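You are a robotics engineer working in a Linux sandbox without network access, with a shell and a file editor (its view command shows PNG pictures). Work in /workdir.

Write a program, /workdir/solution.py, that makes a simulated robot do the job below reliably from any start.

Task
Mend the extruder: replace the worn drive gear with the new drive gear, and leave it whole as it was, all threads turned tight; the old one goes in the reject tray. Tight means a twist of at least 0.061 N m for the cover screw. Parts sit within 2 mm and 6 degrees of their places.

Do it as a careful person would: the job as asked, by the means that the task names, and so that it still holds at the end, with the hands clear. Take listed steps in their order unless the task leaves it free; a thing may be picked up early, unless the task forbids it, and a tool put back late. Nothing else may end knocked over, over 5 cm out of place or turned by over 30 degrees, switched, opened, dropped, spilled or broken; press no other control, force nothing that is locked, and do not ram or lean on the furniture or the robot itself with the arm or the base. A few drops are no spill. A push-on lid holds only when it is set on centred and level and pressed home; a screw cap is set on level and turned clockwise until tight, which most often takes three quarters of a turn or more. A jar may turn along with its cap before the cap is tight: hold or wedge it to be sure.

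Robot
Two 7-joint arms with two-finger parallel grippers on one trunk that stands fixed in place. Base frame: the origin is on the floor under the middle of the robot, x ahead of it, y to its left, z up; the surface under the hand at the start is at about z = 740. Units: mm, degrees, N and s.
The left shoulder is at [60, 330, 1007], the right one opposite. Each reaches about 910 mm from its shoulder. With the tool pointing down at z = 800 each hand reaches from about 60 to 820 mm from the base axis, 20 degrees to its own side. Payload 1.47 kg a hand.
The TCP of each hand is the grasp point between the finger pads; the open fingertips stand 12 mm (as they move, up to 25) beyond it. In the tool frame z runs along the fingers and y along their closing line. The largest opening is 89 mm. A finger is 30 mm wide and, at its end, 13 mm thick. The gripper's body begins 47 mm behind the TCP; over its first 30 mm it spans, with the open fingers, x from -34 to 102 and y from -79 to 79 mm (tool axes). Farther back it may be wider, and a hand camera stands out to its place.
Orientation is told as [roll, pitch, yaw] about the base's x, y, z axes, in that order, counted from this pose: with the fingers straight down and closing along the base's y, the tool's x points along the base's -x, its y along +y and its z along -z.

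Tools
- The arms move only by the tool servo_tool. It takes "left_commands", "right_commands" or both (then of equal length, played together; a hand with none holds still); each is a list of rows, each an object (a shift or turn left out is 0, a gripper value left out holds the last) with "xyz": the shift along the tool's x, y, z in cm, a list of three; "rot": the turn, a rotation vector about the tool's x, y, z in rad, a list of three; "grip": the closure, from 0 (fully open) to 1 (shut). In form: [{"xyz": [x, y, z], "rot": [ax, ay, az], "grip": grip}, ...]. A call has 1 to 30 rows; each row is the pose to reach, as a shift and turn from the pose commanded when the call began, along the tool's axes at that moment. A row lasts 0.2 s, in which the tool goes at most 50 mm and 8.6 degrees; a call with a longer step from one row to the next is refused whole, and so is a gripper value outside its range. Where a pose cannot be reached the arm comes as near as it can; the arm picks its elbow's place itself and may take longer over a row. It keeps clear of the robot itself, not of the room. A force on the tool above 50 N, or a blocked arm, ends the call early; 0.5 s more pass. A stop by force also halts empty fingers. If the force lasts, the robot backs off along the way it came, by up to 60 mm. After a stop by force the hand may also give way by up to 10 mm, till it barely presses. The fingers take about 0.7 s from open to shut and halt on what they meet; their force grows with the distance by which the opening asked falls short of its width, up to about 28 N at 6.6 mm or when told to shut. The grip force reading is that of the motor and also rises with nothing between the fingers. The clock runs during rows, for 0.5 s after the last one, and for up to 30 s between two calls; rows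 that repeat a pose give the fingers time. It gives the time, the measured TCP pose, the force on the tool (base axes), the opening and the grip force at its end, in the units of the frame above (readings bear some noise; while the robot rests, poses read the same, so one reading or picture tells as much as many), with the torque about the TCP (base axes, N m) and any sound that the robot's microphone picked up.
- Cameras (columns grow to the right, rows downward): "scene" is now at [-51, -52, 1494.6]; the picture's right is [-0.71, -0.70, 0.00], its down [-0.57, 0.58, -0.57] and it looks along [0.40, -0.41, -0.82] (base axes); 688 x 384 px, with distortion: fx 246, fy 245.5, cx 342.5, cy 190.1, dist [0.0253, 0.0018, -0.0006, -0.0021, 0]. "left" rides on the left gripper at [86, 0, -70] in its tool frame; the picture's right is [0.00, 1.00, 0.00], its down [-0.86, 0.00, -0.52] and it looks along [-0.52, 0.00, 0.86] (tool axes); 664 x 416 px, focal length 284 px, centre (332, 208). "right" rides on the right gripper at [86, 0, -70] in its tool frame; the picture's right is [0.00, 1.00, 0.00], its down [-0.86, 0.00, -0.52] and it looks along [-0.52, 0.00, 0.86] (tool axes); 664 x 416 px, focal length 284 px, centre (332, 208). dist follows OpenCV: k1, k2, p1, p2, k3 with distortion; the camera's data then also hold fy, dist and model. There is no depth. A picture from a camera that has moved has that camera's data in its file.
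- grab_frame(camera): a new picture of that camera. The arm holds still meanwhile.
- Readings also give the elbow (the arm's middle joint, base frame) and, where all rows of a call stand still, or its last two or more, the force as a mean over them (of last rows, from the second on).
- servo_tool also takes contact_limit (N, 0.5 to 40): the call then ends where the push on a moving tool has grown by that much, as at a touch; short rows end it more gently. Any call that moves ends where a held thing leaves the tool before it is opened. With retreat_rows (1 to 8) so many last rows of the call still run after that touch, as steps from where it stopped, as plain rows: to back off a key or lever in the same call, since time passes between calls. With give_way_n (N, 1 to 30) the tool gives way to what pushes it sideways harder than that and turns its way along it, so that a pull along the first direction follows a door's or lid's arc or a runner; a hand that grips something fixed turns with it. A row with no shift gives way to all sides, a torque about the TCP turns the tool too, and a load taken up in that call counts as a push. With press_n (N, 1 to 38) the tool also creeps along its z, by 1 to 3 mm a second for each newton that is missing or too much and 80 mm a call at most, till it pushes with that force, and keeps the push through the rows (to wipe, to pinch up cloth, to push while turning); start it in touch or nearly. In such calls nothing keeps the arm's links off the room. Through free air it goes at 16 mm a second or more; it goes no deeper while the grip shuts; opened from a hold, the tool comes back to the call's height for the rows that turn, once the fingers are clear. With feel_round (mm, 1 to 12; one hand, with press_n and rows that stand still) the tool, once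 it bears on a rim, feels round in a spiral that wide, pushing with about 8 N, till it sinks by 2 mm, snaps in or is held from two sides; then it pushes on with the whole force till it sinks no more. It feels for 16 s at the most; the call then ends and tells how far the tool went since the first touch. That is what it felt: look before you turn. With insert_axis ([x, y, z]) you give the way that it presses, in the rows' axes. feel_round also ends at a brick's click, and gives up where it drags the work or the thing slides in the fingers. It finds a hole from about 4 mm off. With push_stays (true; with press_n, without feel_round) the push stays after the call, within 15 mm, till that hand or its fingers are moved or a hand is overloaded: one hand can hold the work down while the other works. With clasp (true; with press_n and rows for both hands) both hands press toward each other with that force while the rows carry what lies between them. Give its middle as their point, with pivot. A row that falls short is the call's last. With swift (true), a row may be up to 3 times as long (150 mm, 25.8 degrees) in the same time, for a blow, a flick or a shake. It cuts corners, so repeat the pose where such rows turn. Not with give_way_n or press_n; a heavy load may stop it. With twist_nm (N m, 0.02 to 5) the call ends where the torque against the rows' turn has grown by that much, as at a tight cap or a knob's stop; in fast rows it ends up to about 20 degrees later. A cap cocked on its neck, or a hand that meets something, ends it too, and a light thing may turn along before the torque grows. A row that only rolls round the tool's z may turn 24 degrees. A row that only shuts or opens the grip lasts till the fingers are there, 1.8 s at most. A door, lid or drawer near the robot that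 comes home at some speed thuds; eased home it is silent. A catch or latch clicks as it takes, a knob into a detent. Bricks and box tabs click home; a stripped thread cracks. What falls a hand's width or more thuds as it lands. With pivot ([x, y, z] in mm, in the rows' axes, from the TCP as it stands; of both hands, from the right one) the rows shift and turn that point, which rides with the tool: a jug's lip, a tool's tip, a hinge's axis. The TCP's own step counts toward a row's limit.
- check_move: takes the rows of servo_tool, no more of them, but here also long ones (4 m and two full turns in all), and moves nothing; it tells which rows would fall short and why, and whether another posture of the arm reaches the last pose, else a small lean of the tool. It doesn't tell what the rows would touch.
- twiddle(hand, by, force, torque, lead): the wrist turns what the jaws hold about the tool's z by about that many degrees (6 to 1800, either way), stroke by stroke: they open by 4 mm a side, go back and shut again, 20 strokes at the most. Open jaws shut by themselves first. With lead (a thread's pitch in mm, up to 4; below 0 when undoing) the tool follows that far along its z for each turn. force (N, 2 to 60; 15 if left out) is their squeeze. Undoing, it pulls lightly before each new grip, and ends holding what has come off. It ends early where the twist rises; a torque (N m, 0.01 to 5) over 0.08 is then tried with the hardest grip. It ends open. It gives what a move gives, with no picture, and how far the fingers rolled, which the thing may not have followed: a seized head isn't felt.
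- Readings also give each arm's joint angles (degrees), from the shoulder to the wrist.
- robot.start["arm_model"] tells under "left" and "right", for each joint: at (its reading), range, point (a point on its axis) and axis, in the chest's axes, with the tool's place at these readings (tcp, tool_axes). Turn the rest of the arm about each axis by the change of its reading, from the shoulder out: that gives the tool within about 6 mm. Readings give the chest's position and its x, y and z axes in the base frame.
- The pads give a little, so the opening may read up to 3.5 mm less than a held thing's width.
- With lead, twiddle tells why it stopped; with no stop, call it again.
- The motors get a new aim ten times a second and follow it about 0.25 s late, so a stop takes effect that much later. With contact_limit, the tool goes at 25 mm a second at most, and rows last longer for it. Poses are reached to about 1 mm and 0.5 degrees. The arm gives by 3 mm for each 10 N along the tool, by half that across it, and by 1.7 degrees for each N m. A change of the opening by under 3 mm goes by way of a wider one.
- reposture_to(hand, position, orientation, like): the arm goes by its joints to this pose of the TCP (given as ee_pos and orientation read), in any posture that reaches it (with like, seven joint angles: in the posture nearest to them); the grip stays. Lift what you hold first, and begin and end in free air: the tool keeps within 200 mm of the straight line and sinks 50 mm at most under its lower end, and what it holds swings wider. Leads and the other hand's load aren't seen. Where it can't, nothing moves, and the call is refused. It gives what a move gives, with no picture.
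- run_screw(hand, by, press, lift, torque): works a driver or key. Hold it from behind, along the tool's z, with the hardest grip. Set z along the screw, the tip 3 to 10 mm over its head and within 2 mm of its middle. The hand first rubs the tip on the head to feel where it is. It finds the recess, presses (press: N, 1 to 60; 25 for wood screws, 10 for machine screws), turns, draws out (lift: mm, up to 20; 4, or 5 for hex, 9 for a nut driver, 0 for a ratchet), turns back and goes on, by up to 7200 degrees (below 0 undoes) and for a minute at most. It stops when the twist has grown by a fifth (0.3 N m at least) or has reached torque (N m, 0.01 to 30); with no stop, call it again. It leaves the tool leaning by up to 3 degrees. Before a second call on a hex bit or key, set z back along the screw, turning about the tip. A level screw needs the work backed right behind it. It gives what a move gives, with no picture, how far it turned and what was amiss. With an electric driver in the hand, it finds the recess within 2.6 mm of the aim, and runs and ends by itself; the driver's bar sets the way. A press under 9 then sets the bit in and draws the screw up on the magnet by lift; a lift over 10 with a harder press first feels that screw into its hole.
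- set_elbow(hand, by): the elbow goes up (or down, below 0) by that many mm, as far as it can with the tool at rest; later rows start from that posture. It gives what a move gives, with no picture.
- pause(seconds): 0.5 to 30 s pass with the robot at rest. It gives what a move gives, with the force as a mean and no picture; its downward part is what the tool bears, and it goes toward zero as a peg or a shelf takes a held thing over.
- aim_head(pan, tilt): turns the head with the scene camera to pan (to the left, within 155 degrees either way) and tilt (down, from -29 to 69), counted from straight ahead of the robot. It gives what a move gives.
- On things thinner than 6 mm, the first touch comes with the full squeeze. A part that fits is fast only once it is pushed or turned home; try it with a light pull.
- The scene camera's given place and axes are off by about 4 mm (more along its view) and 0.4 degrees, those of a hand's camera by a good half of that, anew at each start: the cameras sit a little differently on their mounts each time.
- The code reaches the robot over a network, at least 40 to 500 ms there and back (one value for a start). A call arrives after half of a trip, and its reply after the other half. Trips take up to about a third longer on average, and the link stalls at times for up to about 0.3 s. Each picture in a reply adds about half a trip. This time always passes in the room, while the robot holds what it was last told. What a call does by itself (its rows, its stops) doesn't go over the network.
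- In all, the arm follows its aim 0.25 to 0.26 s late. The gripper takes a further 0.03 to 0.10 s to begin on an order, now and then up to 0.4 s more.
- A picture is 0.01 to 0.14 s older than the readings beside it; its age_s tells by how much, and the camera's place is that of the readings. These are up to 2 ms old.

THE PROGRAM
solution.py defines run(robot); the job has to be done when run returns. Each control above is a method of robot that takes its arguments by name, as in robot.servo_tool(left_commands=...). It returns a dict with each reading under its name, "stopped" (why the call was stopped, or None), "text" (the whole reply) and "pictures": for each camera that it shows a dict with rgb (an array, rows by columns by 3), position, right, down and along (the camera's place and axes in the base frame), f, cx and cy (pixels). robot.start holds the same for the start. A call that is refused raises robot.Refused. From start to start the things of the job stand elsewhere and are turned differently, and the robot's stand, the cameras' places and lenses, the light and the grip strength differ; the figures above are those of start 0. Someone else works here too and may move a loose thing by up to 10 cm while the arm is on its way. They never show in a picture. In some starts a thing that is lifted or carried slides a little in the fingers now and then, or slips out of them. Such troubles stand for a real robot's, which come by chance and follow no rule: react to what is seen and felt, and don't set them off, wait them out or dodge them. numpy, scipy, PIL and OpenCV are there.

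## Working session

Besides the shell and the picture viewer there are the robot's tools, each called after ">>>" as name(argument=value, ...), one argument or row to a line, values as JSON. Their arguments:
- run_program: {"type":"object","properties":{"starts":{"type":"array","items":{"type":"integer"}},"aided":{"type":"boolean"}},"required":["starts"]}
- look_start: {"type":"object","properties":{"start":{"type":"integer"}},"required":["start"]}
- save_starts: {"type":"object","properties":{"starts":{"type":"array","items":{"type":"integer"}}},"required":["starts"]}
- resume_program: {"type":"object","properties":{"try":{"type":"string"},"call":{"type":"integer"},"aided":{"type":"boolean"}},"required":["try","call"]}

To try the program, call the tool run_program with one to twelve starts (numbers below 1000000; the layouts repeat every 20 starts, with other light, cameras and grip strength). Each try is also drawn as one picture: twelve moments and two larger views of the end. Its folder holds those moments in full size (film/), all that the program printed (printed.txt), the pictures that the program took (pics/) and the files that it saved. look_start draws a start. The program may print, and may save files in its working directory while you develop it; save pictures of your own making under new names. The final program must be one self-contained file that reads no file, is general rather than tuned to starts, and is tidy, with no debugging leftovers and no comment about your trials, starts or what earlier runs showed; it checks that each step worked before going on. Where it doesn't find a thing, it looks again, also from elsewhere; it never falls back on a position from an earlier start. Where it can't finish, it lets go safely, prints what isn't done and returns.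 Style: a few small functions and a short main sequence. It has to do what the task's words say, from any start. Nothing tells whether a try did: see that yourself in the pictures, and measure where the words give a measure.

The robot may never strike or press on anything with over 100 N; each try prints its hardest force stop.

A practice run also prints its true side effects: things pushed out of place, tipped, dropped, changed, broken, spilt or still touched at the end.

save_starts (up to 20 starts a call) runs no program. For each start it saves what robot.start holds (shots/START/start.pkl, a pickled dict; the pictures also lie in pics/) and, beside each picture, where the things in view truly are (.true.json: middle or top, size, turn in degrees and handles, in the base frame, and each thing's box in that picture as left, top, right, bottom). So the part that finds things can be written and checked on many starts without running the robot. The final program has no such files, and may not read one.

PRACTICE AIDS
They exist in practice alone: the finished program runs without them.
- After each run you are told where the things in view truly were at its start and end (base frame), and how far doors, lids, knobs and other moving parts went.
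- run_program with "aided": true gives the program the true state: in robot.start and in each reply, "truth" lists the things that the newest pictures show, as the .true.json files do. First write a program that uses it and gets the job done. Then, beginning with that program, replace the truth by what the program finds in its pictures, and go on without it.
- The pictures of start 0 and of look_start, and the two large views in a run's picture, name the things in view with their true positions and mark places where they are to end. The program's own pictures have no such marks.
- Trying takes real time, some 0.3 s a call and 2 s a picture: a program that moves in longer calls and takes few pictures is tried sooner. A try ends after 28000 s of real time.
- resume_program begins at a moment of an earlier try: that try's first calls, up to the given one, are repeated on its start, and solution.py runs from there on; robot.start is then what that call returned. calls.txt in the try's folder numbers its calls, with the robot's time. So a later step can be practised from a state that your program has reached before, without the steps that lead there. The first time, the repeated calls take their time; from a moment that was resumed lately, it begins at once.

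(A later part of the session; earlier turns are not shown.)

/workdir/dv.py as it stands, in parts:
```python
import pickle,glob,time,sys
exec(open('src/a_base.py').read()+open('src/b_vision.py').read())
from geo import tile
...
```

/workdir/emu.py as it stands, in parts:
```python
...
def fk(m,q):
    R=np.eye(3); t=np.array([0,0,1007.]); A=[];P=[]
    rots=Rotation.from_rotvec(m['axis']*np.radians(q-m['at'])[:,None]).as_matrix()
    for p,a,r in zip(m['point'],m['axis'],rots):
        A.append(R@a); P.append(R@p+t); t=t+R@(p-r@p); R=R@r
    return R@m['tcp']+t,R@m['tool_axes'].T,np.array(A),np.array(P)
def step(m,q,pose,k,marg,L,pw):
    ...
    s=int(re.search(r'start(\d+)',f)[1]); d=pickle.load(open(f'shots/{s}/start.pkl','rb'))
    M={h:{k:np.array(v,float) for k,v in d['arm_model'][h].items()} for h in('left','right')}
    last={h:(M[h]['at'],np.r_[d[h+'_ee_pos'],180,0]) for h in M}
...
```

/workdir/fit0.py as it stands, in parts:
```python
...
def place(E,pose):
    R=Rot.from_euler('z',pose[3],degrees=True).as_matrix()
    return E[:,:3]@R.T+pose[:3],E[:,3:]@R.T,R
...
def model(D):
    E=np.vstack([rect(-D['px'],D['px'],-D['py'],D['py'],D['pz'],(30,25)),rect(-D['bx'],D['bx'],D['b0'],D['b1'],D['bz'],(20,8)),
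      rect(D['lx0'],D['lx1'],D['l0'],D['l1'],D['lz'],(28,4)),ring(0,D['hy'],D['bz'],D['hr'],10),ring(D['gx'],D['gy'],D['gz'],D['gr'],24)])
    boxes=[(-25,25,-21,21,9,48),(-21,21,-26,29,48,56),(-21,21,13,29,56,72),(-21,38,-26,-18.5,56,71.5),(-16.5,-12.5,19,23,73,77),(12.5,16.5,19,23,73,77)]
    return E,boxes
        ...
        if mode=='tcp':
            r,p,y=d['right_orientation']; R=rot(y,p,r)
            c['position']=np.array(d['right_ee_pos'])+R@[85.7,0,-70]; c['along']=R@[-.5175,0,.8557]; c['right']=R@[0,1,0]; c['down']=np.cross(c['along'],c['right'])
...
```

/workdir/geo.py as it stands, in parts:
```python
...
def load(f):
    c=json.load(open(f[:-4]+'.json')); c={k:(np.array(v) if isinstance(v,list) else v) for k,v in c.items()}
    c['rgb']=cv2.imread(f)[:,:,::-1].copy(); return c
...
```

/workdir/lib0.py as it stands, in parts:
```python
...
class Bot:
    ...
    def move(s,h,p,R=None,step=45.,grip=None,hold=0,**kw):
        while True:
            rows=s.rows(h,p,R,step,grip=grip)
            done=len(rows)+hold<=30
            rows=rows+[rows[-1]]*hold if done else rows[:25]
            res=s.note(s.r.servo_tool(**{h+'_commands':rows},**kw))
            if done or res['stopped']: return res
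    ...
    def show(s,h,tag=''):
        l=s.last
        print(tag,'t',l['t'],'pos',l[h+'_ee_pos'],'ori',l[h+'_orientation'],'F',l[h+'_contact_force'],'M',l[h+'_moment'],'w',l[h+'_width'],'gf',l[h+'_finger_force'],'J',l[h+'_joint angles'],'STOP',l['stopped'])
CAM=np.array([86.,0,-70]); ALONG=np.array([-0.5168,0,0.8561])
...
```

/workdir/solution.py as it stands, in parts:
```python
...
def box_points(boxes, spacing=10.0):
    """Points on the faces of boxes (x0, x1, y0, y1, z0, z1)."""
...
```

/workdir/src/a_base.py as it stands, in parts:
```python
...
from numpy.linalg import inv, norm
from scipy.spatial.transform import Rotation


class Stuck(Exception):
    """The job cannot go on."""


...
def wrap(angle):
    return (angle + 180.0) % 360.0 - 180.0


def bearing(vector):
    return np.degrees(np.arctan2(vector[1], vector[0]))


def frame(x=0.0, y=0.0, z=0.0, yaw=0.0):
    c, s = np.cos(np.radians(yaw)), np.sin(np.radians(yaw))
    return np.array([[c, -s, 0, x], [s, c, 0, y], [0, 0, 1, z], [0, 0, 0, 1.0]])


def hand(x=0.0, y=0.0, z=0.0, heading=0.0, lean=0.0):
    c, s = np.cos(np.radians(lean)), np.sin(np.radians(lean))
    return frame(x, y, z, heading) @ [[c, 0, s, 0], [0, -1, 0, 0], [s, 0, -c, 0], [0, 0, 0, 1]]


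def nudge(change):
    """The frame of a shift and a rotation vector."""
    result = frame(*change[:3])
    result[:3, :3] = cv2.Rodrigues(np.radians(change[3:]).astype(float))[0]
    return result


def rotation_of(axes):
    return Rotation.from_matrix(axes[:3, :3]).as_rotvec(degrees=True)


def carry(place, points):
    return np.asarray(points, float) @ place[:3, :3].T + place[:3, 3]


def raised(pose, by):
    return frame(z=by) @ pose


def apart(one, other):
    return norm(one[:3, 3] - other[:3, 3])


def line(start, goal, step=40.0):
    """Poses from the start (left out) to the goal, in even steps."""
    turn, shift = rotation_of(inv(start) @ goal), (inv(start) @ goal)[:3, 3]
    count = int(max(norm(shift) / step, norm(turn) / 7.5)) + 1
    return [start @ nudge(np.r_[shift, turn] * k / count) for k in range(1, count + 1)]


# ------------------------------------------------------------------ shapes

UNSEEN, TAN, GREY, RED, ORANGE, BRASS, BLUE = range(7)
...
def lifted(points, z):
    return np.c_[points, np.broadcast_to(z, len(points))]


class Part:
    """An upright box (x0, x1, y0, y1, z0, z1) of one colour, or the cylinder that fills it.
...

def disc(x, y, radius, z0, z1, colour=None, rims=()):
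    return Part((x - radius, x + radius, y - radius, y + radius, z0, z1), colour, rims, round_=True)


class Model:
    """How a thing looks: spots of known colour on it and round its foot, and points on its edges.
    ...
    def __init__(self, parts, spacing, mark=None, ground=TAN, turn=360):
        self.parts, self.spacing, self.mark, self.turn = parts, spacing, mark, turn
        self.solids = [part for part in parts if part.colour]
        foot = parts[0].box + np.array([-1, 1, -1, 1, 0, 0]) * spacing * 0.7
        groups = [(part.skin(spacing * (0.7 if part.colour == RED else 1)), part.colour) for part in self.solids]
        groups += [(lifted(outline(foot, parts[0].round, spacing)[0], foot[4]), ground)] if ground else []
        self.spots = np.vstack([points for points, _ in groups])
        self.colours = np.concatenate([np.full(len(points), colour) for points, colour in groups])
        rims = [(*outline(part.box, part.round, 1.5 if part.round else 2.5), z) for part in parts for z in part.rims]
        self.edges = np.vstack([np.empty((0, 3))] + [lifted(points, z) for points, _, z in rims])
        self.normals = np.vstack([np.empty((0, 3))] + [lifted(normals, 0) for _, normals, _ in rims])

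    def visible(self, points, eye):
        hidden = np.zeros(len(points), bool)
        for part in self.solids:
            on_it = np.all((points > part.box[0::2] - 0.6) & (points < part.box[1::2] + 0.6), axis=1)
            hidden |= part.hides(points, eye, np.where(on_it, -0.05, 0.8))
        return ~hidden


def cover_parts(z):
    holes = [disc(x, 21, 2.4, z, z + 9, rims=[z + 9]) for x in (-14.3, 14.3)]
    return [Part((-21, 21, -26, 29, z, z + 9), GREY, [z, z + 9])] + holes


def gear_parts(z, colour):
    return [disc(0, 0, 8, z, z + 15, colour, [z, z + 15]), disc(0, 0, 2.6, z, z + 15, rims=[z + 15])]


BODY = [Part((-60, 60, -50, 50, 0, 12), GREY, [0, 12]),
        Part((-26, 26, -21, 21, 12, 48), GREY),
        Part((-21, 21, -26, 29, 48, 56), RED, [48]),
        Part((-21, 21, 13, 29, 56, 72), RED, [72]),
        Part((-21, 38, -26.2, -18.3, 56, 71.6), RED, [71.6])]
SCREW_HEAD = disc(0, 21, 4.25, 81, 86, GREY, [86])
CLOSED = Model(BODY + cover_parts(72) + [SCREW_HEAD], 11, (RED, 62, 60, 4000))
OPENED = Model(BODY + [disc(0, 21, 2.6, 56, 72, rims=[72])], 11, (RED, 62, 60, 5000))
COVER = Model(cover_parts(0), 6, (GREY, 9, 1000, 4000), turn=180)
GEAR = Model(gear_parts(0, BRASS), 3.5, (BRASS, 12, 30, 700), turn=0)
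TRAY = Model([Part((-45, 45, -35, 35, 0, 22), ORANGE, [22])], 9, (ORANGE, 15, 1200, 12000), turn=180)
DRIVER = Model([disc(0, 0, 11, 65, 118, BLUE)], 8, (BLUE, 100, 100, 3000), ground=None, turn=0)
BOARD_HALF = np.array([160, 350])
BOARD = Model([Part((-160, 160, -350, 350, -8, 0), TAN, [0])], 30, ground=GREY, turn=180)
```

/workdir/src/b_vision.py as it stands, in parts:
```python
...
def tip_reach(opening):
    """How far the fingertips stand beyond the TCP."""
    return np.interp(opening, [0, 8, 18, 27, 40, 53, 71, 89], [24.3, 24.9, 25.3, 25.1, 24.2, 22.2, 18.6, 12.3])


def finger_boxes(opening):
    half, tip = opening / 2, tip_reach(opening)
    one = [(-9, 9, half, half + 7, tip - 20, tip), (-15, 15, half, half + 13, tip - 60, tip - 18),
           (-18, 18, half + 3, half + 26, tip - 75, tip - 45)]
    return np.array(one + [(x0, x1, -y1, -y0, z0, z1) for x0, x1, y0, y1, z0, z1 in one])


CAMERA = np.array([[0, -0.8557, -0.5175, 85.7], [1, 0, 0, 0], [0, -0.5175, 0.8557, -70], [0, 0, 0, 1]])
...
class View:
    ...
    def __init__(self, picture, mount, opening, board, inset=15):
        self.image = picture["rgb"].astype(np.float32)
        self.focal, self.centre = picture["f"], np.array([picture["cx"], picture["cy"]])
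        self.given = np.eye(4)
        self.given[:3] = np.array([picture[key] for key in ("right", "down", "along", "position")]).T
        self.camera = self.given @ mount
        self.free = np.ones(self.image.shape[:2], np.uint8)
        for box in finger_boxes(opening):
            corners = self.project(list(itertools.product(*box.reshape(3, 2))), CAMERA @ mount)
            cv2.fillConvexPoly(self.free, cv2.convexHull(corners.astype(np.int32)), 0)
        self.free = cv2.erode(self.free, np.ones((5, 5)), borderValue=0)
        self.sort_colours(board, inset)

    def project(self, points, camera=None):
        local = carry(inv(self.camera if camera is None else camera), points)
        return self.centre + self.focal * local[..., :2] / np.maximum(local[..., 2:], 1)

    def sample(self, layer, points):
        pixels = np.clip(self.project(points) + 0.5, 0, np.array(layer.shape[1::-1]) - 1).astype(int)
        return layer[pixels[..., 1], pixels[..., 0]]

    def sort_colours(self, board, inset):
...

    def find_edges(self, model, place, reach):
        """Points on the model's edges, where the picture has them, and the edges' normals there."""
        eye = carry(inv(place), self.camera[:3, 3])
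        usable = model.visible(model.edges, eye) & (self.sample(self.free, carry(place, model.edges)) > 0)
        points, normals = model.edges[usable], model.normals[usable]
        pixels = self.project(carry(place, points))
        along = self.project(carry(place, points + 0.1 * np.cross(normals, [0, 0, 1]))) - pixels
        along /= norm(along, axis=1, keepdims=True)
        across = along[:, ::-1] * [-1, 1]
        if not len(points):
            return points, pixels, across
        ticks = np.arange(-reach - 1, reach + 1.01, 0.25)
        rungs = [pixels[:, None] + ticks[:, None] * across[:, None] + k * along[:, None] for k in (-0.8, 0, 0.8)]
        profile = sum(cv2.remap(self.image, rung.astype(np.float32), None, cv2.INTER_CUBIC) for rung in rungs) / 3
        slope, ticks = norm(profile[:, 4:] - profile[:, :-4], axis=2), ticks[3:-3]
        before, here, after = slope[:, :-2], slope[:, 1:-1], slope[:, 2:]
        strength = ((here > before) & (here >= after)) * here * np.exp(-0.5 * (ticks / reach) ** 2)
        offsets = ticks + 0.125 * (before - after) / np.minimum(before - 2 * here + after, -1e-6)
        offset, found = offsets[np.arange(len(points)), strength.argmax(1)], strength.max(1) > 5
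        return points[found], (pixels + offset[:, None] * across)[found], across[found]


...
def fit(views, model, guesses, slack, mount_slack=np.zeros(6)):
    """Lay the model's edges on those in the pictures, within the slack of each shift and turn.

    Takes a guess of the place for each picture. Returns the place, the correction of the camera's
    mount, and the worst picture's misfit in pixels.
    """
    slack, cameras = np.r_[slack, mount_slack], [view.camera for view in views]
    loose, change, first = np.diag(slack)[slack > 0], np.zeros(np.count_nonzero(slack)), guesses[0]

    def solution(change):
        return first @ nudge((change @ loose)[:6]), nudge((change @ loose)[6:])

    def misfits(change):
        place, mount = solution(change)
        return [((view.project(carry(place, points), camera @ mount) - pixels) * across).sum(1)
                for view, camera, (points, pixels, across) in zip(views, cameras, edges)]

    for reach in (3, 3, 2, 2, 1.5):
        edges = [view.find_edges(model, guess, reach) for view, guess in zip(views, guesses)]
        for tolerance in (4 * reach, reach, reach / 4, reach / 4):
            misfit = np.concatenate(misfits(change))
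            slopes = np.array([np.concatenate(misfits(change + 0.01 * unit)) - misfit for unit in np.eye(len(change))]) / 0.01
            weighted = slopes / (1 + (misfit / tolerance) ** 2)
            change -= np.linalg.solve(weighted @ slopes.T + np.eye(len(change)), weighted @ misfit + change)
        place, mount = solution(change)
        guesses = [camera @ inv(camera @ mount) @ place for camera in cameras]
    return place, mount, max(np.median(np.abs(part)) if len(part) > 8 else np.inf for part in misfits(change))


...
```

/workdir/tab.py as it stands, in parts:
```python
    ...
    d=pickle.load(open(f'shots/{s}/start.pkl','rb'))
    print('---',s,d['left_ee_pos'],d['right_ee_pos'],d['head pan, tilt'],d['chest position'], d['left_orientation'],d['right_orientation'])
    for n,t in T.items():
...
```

```bash
cd /workdir && python - <<'E'
s=open('src/a_base.py').read()
s=s.replace('''from scipy.spatial.transform import Rotation


class Stuck(Exception):
    """The job cannot go on."""
''','''from scipy.spatial.transform import Rotation


class Snag(Exception):
    """A step has not gone as planned."""
''')
s=s.replace('''    return Rotation.from_matrix(axes[:3, :3]).as_rotvec(degrees=True)
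''','''    return np.degrees(cv2.Rodrigues(axes[:3, :3].copy())[0][:, 0])


def between(start, goal, share):
    way = inv(start) @ goal
    return start @ nudge(np.r_[way[:3, 3], rotation_of(way)] * share)
''')
a=s.index("def line("); b=s.index("# ------------------------------------------------------------------ shapes")
s=s[:a]+'''def at_height(pose, z):
    return raised(pose, z - pose[2, 3])


def line(start, goal, step=40.0):
    """Poses from the start (left out) to the goal, in even steps."""
    count = int(max(apart(start, goal) / step, norm(rotation_of(inv(start) @ goal)) / 7.5)) + 1
    return [between(start, goal, k / count) for k in range(1, count + 1)]


'''+s[b:]
s=s.replace('''def disc(x, y''','''def box_points(boxes, spacing):
    """Points on the faces of boxes."""
    points = []
    for box in np.array(boxes, float):
        grid = np.array(list(itertools.product(*[np.linspace(a, b, 2 + int((b - a) / spacing)) for a, b in box.reshape(3, 2)])))
        points.append(grid[np.any((grid == box[0::2]) | (grid == box[1::2]), axis=1)])
    return np.vstack(points)


def disc(x, y''')
s=s.replace('''        return ~hidden
''','''        return ~hidden

    def distance(self, points):
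        boxes = np.array([part.box for part in self.solids])
        gaps = np.maximum(boxes[:, 0::2] - points[:, None], points[:, None] - boxes[:, 1::2])
        return np.sqrt((np.maximum(gaps, 0) ** 2).sum(2).min())
''')
a=s.index("CLOSED = Model")
s=s[:a]+'''CLOSED = Model(BODY + cover_parts(72) + [SCREW_HEAD], 11, (RED, 62, 60, 4000))
OPENED = Model(BODY + [disc(0, 21, 2.6, 56, 72, rims=[72])], 11, (RED, 62, 60, 5000))
COVER = Model(cover_parts(0), 6, (GREY, 9, 1000, 4000), turn=180)
NEW_GEAR = Model(gear_parts(0, BRASS), 3.5, (BRASS, 12, 30, 700), turn=0)
WORN_GEAR = Model(gear_parts(0, GREY), 3.5, (GREY, 12, 30, 700), turn=0)
TRAY = Model([Part((-45, 45, -35, 35, 0, 22), ORANGE, [22])], 9, (ORANGE, 15, 1200, 12000), turn=180)
DRIVER = Model([disc(0, 0, 11, 0, 52, GREY), disc(0, 0, 12, 52, 120, BLUE)], 8, (BLUE, 100, 100, 3000), turn=0)
POST = Model([disc(0, 0, 8, 0, 20, GREY, [20])], 3.5, (GREY, 14, 120, 800), turn=0)
BARE = Model([Part((-55, 55, -45, 45, -1, 0), TAN, [0])], 2.5, ground=None)
BOARD_HALF = np.array([160, 350])
BOARD = Model([Part((-160, 160, -350, 350, -8, 0), TAN, [0])], 30, ground=GREY, turn=180)
LEAFLET = Model([Part((185 + 0.35 * z, 500, -600, 600, z, z + 66), GREY, [z]) for z in (0, 66, 132, 198)], 200)
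'''
s=s.replace('''        self.edges = np.vstack([np.empty((0, 3))] + [lifted(points, z) for points, _, z in rims])
        self.normals = np.vstack([np.empty((0, 3))] + [lifted(normals, 0) for _, normals, _ in rims])''','''        self.edges = np.vstack([lifted(points, z) for points, _, z in rims])
        self.normals = np.vstack([lifted(normals, 0) for _, normals, _ in rims])''')
s=s.replace("disc(0, 0, 12, 52, 120, BLUE)","disc(0, 0, 12, 52, 120, BLUE, [120])")
open('src/a_base.py','w').write(s)
s=open('src/b_vision.py').read()
s=s.replace('''    mount, and the worst picture's misfit in pixels.''','''    mount, and the share of the edges that the worst picture bears out.''')
s=s.replace('''    return place, mount, max(np.median(np.abs(part)) if len(part) > 8 else np.inf for part in misfits(change))''','''    return place, mount, min(np.sum(np.abs(part) < 0.8) / max(view.usable(model, guess).sum(), 15)
                             for view, guess, part in zip(views, guesses, misfits(change)))''')
s=s.replace('''    def find_edges(self, model, place, reach):
        """Points on the model's edges, where the picture has them, and the edges' normals there."""
        eye = carry(inv(place), self.camera[:3, 3])
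        usable = model.visible(model.edges, eye) & (self.sample(self.free, carry(place, model.edges)) > 0)
''','''    def usable(self, model, place):
        eye = carry(inv(place), self.camera[:3, 3])
        return model.visible(model.edges, eye) & (self.sample(self.free, carry(place, model.edges)) > 0)

    def find_edges(self, model, place, reach):
        """Points on the model's edges, where the picture has them, and the edges' normals there."""
        usable = self.usable(model, place)
''')
s=s.replace('''        self.free = np.ones(self.image.shape[:2], np.uint8)
        for box in finger_boxes(opening):
            corners = self.project(list(itertools.product(*box.reshape(3, 2))), CAMERA @ mount)
            cv2.fillConvexPoly(self.free, cv2.convexHull(corners.astype(np.int32)), 0)
        self.free = cv2.erode(self.free, np.ones((5, 5)), borderValue=0)
        self.sort_colours(board, inset)
''','''        self.free = np.pad(np.ones(np.array(self.image.shape[:2]) - 6, np.uint8), 3)
        self.colours = self.free
        self.blank(self.given @ inv(CAMERA), finger_boxes(opening))
        self.sort_colours(board, inset)

    def blank(self, place, boxes):
        """Leave out what lies behind these boxes."""
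        for box in boxes:
            corners = self.project(carry(place, box_points([box + [-1, 1, -1, 1, -1, 1]], 1000)))
            cv2.fillConvexPoly(self.free, cv2.convexHull(corners.round().astype(np.int32)), 0)
        self.colours = self.colours * self.free
''')
open('src/b_vision.py','w').write(s)
E
cat > src/c_arm.py <<'E'


# ------------------------------------------------------------------ the arms

HOVER = 1085.0
HAND_BODY = [(-36, 36, -62, 62, -150, -47), (36, 104, -28, 28, -110, -47), (-48, 48, -48, 48, -260, -150)]


def hand_points(opening):
    half, tip = opening / 2, tip_reach(opening)
    fingers = [(-15, 15, -half - 13, half + 13, tip - 45, tip), (-18, 18, -half - 35, half + 35, -77, tip - 45)]
    return np.vstack([box_points(fingers, 10), box_points(HAND_BODY, 24)])


class Arm:
    """One arm with its newest readings, in the frame of its camera's data."""

    def __init__(self, robot, side, rest):
        self.robot, self.side, self.rest = robot, side, rest
        self.model = {key: np.array(value, float) for key, value in robot.start["arm_model"][side].items()}
        self.chest = frame(*robot.start["chest position"])
        self.shoulder = carry(self.chest, self.model["point"][0])
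        self.mount, self.calibrated, self.offsets = np.eye(4), False, [np.zeros(3)]
        self.note(robot.start)

    def note(self, reply):
        self.reply, self.opening = reply, reply[self.side + "_width"]
        self.joints = np.array(reply[self.side + "_joint angles"], float)
        self.pose = frame(*(reply[self.side + "_ee_pos"] + np.mean(self.offsets[-6:], axis=0)))
        self.pose[:3, :3] = Rotation.from_euler("xyz", reply[self.side + "_orientation"], degrees=True).as_matrix() * [-1, 1, -1]
        self.aim = self.pose
        return reply["stopped"]

    def picture(self):
        picture = self.robot.grab_frame(camera=self.side)["pictures"][self.side]
        self.offsets.append(picture["position"] - self.pose[:3, :3] @ CAMERA[:3, 3] - self.reply[self.side + "_ee_pos"])
        slack = inv(self.pose) @ self.aim
        self.note(self.reply)
        self.aim = self.pose @ slack
        return picture

    def servo(self, rows, **options):
        return self.note(self.robot.servo_tool(**{self.side + "_commands": rows}, **options))

    def glide(self, goal, step, **options):
        """Go along a straight line. Returns why the arm was stopped, or None."""
        path = line(self.aim, goal, step)
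        while path:
            part, path = path[:22], path[22:]
            shifts = [inv(self.aim) @ pose for pose in part + part[-1:] * (0 if path else 2)]
            stopped = self.servo([{"xyz": (shift[:3, 3] / 10).tolist(), "rot": np.radians(rotation_of(shift)).tolist()}
                                  for shift in shifts], **options)
            if stopped or apart(self.pose, part[-1]) > 6:
                return stopped or "it fell short"
            self.aim = between(part[-1], self.pose, 0.35)
        return None

    def move(self, goal, step=40.0):
        stopped = self.glide(goal, step)
        if stopped:
            raise Snag(f"the {self.side} arm was stopped: {stopped}")

    def settle(self, goal):
        for _ in range(4):
            self.move(goal, step=10)
            if apart(self.pose, goal) < 0.7:
                break

    def feel(self, goal, force=3.0, step=2.0):
        """Go slowly towards the goal, until something is met. Returns how far above the goal that was."""
        return self.pose[2, 3] - goal[2, 3] if self.glide(goal, step, contact_limit=force) else 0.0

    def press(self, force, **options):
        return self.servo([{}] * 6, press_n=force, insert_axis=(-self.pose[2, :3]).tolist(), **options)

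    def open(self, opening):
        if abs(opening - self.opening) > 1 or opening == 0:
            slack = inv(self.pose) @ self.aim
            self.servo([{"grip": float(1 - opening / 89)}])
            self.aim = self.pose @ slack

    def twiddle(self, **options):
        return self.note(self.robot.twiddle(hand=self.side, force=15, **options))

    def azimuth(self, place):
        return bearing(place[:3, 3] - self.shoulder)

    def hover(self, pose):
        """The pose, drawn up and towards the shoulder to where the arm may swing freely."""
        out = (carry(pose, [0, 0, -247]) - self.shoulder)[:2]
        return at_height(frame(*(out * min(0, 500 / norm(out) - 1))) @ pose, HOVER)

    def rise(self, height):
        if self.pose[2, 3] < height - 3:
            self.move(at_height(self.aim, height))

    def swing(self, pose, joints):
        """Go to a pose by way of the hovering height, taking on the given posture there."""
        if self.pose[2, 3] < HOVER - 30:
            self.move(self.hover(self.aim))
        above = self.hover(pose)
        angles = Rotation.from_matrix(above[:3, :3] * [-1, 1, -1]).as_euler("xyz", degrees=True)
        self.note(self.robot.reposture_to(hand=self.side, position=above[:3, 3].tolist(),
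                                          orientation=angles.tolist(), like=joints.tolist()))
        if apart(self.pose, above) > 15:
            raise Snag(f"the {self.side} arm was stopped: {self.reply['stopped']}")
        if apart(above, pose) > 1:
            self.move(pose)

    def links(self, joints):
        """The tool's frame, and the axis of each joint and a point on it."""
        link, axes, points = self.chest, [], []
        for point, axis, angle in zip(self.model["point"], self.model["axis"], joints - self.model["at"]):
            axes.append(link[:3, :3] @ axis)
            points.append(carry(link, point))
            link = link @ frame(*point) @ nudge(np.r_[0, 0, 0, axis * angle]) @ frame(*-point)
        tool = frame(*self.model["tcp"])
        tool[:3, :3] = self.model["tool_axes"].T
        return link @ tool, np.array(axes), np.array(points)

    def rehearse(self, joints, route):
        """Follow a route in thought, with the least motion of the joints.

        Yields the joint angles, points along the arm, and how easy the posture is (1 easy, below 0 impossible).
        """
        for start, goal in zip([self.links(joints)[0]] + route, route):
            for pose in line(start, goal) + [goal]:
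                tool, axes, points = self.links(joints)
                rates = np.vstack([np.cross(axes, tool[:3, 3] - points).T / 300, axes.T])
                error = np.r_[(pose - tool)[:3, 3] / 300, np.radians(rotation_of(pose @ inv(tool)))]
                joints = joints + np.degrees(rates.T @ np.linalg.solve(rates @ rates.T + 1e-4 * np.eye(6), error))
                room = min((joints - self.model["range"][:, 0]).min(), (self.model["range"][:, 1] - joints).min())
                agility = np.sqrt(abs(np.linalg.eigvalsh(rates @ rates.T)[0]))
                bones = np.vstack([np.linspace(points[3], points[4], 4), np.linspace(points[6], tool[:3, 3], 3)])
                yield joints, bones, min((room - 4) / 16, (agility - 0.1) / 0.1, (points[3, 2] - 1080) / 50)

    def postures(self, pose):
        """Joint angles for the hovering pose over a pose, with the elbow swung more and more to a side."""
        azimuth = self.azimuth(pose)
        roll = wrap(azimuth - bearing(pose[:, 1]) - 90)
        for swivel in (0, 25, -25, 50, -50):
            for turn in [roll] + [roll - 360 * np.sign(roll)] * int(abs(roll) > 130):
                *_, (joints, _, _) = self.rehearse(np.array([azimuth - swivel, 5, swivel, 95, 0, 90, turn]), [self.hover(pose)])
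                yield joints
E
cat > t3.py <<'E'
exec(open('/workdir/dv.py').read()+open('src/c_arm.py').read())
class R: pass
r=R(); r.start=pickle.load(open('shots/2/start.pkl','rb'))
a=Arm(r,'right',None)
for P in(hand(430,-150,1080,0),hand(330,-480,1085,-29),hand(380,-170,1085,0,31),hand(323,-150,840,53,45),hand(323,-150,840,233,30),hand(437,26,840,26,45),hand(437,26,840,206,30),hand(601,94,850,38),hand(560,60,850,38),hand(519,207,850,38),hand(601,94,840,-21,45),hand(269,-127,790,-40,45),hand(269,-127,790,44,45)):
    t=time.time(); o=[]
    for q in a.postures(P):
        L=list(a.rehearse(q,[P])); o.append(min(l[2] for l in L))
        if len(o)==1: q0=q; q1=L[-1][0]
    print(P[:3,3],q0.round(),q1.round(),np.array(o),round(time.time()-t,2))
# start: rise to hover and elbow path
for s in range(20):
    r.start=pickle.load(open(f'shots/{s}/start.pkl','rb')); a=Arm(r,'left',None)
    L=list(a.rehearse(a.joints,[a.hover(a.pose)])); q=L[-1][0] if a.pose[2,3]<HOVER-30 else a.joints
    g=next(a.postures(hand(380,230,1085,-10,31)))
    ys=[a.links(q+(g-q)*k)[2][3:,1].max() for k in np.linspace(0,1,11)]; zs=[a.links(q+(g-q)*k)[0][:3,3] for k in np.linspace(0,1,11)]
    print(s,round(L[0][1][0,1]),round(max(l[1][0,1] for l in L)),np.round(ys).astype(int),np.min(zs,0).round(),np.max(zs,0).round())
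E
python t3.py
```

```text
[ 430. -150. 1080.] [ 26. -13.  -0. 111.  -0.  82.  26.] [ 26. -13.  -0. 112.  -0.  81.  26.] [3.21 2.95 2.95 2.33 2.33] 0.07
[ 330. -480. 1085.] [-29. -33.  -0. 127.  -0.  85.  -0.] [-29. -33.  -0. 127.  -0.  85.  -0.] [3.1  3.12 3.12 3.17 3.17] 0.08
[ 380. -170. 1085.] [ 27. -45.   6. 145. -14.  54.  39.] [ 27. -45.   6. 145. -14.  54.  39.] [1.98 1.96 2.06 2.02 2.17] 0.1
[ 323. -150.  840.] [ 34. -67.  -8. 162.  14.  44. -32.] [ 84. -38. -66. 187.  15. -27. -57.] [-0.71 -0.78 -0.72 -0.19 -0.41] 0.18
[ 323. -150.  840.] [ 37.  -6.   3. 104.  -7. 112. 166.] [ 37.   6.   2. 132.  -7.  72. 170.] [ 0.03 -1.41 -0.12 -1.57  0.09 -1.31 -0.38 -1.84 -0.11 -1.53] 0.29
[437.  26. 840.] [ 37. -19.   8. 135. -29.  23.  42.] [  12.   13.   30.  134. -121.   18.  130.] [0.02 0.17 0.27 0.73 0.09] 0.18
[437.  26. 840.] [  41.    6.   -1.   89.    7.  113. -165.] [  41.   42.   -1.   78.    8.   90. -168.] [ 0.17 -1.45  0.52 -1.84 -0.35 -1.24  0.81 -2.35 -0.79 -0.94] 0.18
[601.  94. 850.] [38.  4. -0. 92. -0. 83.  0.] [38. 52. -0. 59. -0. 69.  0.] [1.   0.99 0.99 0.98 0.98] 0.07
[560.  60. 850.] [38.  4. -0. 92. -0. 83. -0.] [38. 38. -0. 82. -0. 60. -0.] [1.99 1.95 1.95 1.48 1.48] 0.07
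[519. 207. 850.] [49.  4. -0. 92. -0. 83. 11.] [49. 59. -0. 46. -0. 75. 11.] [0.44 0.43 0.43 0.42 0.42] 0.09
[601.  94. 840.] [ 46.   5.   3. 103. -49.  63.  90.] [ 48.  43.   1.  86. -60.  51. 109.] [2.13 1.99 2.04 1.62 1.72] 0.11
[ 269. -127.  790.] [ 53. -32.  19. 134. -33.  92. 111.] [ 47.   3.  23. 154. -53.  58. 155.] [1.03 0.03 1.09 1.16 1.14] 0.14
[ 269. -127.  790.] [ 44. -79.   0. 167.  -0.  47.   0.] [ 44.  29.   1. 185.   1. -79.  -0.] [ -1.42  -2.02  -2.12 -51.25 -32.03] 0.11
0 271 292 [292 301 309 315 320 323 324 323 321 317 313] [ 380.   37. 1085.] [ 465.  230. 1108.]
1 483 488 [483 482 477 468 456 440 420 397 371 343 313] [ 353.  213. 1085.] [ 384.  258. 1123.]
2 421 424 [421 423 422 418 411 401 388 373 355 335 313] [ 349.  175. 1085.] [ 380.  230. 1107.]
3 293 294 [293 308 321 331 338 341 342 339 333 324 313] [ 380.   45. 1085.] [ 461.  230. 1115.]
4 404 404 [404 406 406 403 397 389 378 365 350 332 313] [ 376.  215. 1062.] [ 402.  230. 1091.]
5 349 349 [349 358 365 369 370 368 362 354 343 329 313] [ 378.   90. 1080.] [ 381.  230. 1096.]
6 362 366 [364 374 381 385 385 382 374 364 350 333 313] [ 380.  226. 1085.] [ 491.  307. 1112.]
7 266 266 [475 439 405 374 346 321 300 281 266 287 313] [ 380.  230. 1085.] [ 445.  475. 1096.]
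8 422 425 [422 421 418 413 405 395 382 368 351 333 313] [ 367.  218. 1085.] [ 384.  258. 1113.]
9 457 457 [451 457 459 457 451 439 423 401 375 345 313] [ 378.  225. 1085.] [ 476.  336. 1132.]
10 418 421 [418 422 422 420 414 405 392 376 358 336 313] [ 372.  209. 1085.] [ 404.  230. 1111.]
11 432 435 [432 437 438 436 429 419 404 386 364 340 313] [ 351.  160. 1085.] [ 380.  230. 1109.]
12 507 507 [507 500 491 478 462 443 421 397 370 342 313] [ 345.  220. 1082.] [ 380.  281. 1112.]
13 268 268 [420 395 372 349 329 310 293 278 287 299 313] [ 380.  230. 1085.] [ 415.  420. 1085.]
14 354 355 [353 363 370 373 374 371 365 356 344 330 313] [ 380.  163. 1085.] [ 433.  230. 1103.]
15 392 393 [391 393 392 389 384 377 368 357 344 329 313] [ 376.  216. 1085.] [ 399.  235. 1096.]
16 386 388 [386 397 404 407 407 401 391 377 359 338 313] [ 367.  113. 1085.] [ 380.  230. 1108.]
17 422 422 [422 419 413 406 397 386 374 361 346 330 312] [ 364.  227. 1077.] [ 380.  279. 1091.]
18 386 386 [386 388 388 386 382 376 367 356 343 329 313] [ 378.  214. 1071.] [ 404.  230. 1091.]
19 213 216 [394 372 351 332 315 299 285 273 270 290 313] [ 380.  230. 1083.] [ 414.  394. 1085.]
```

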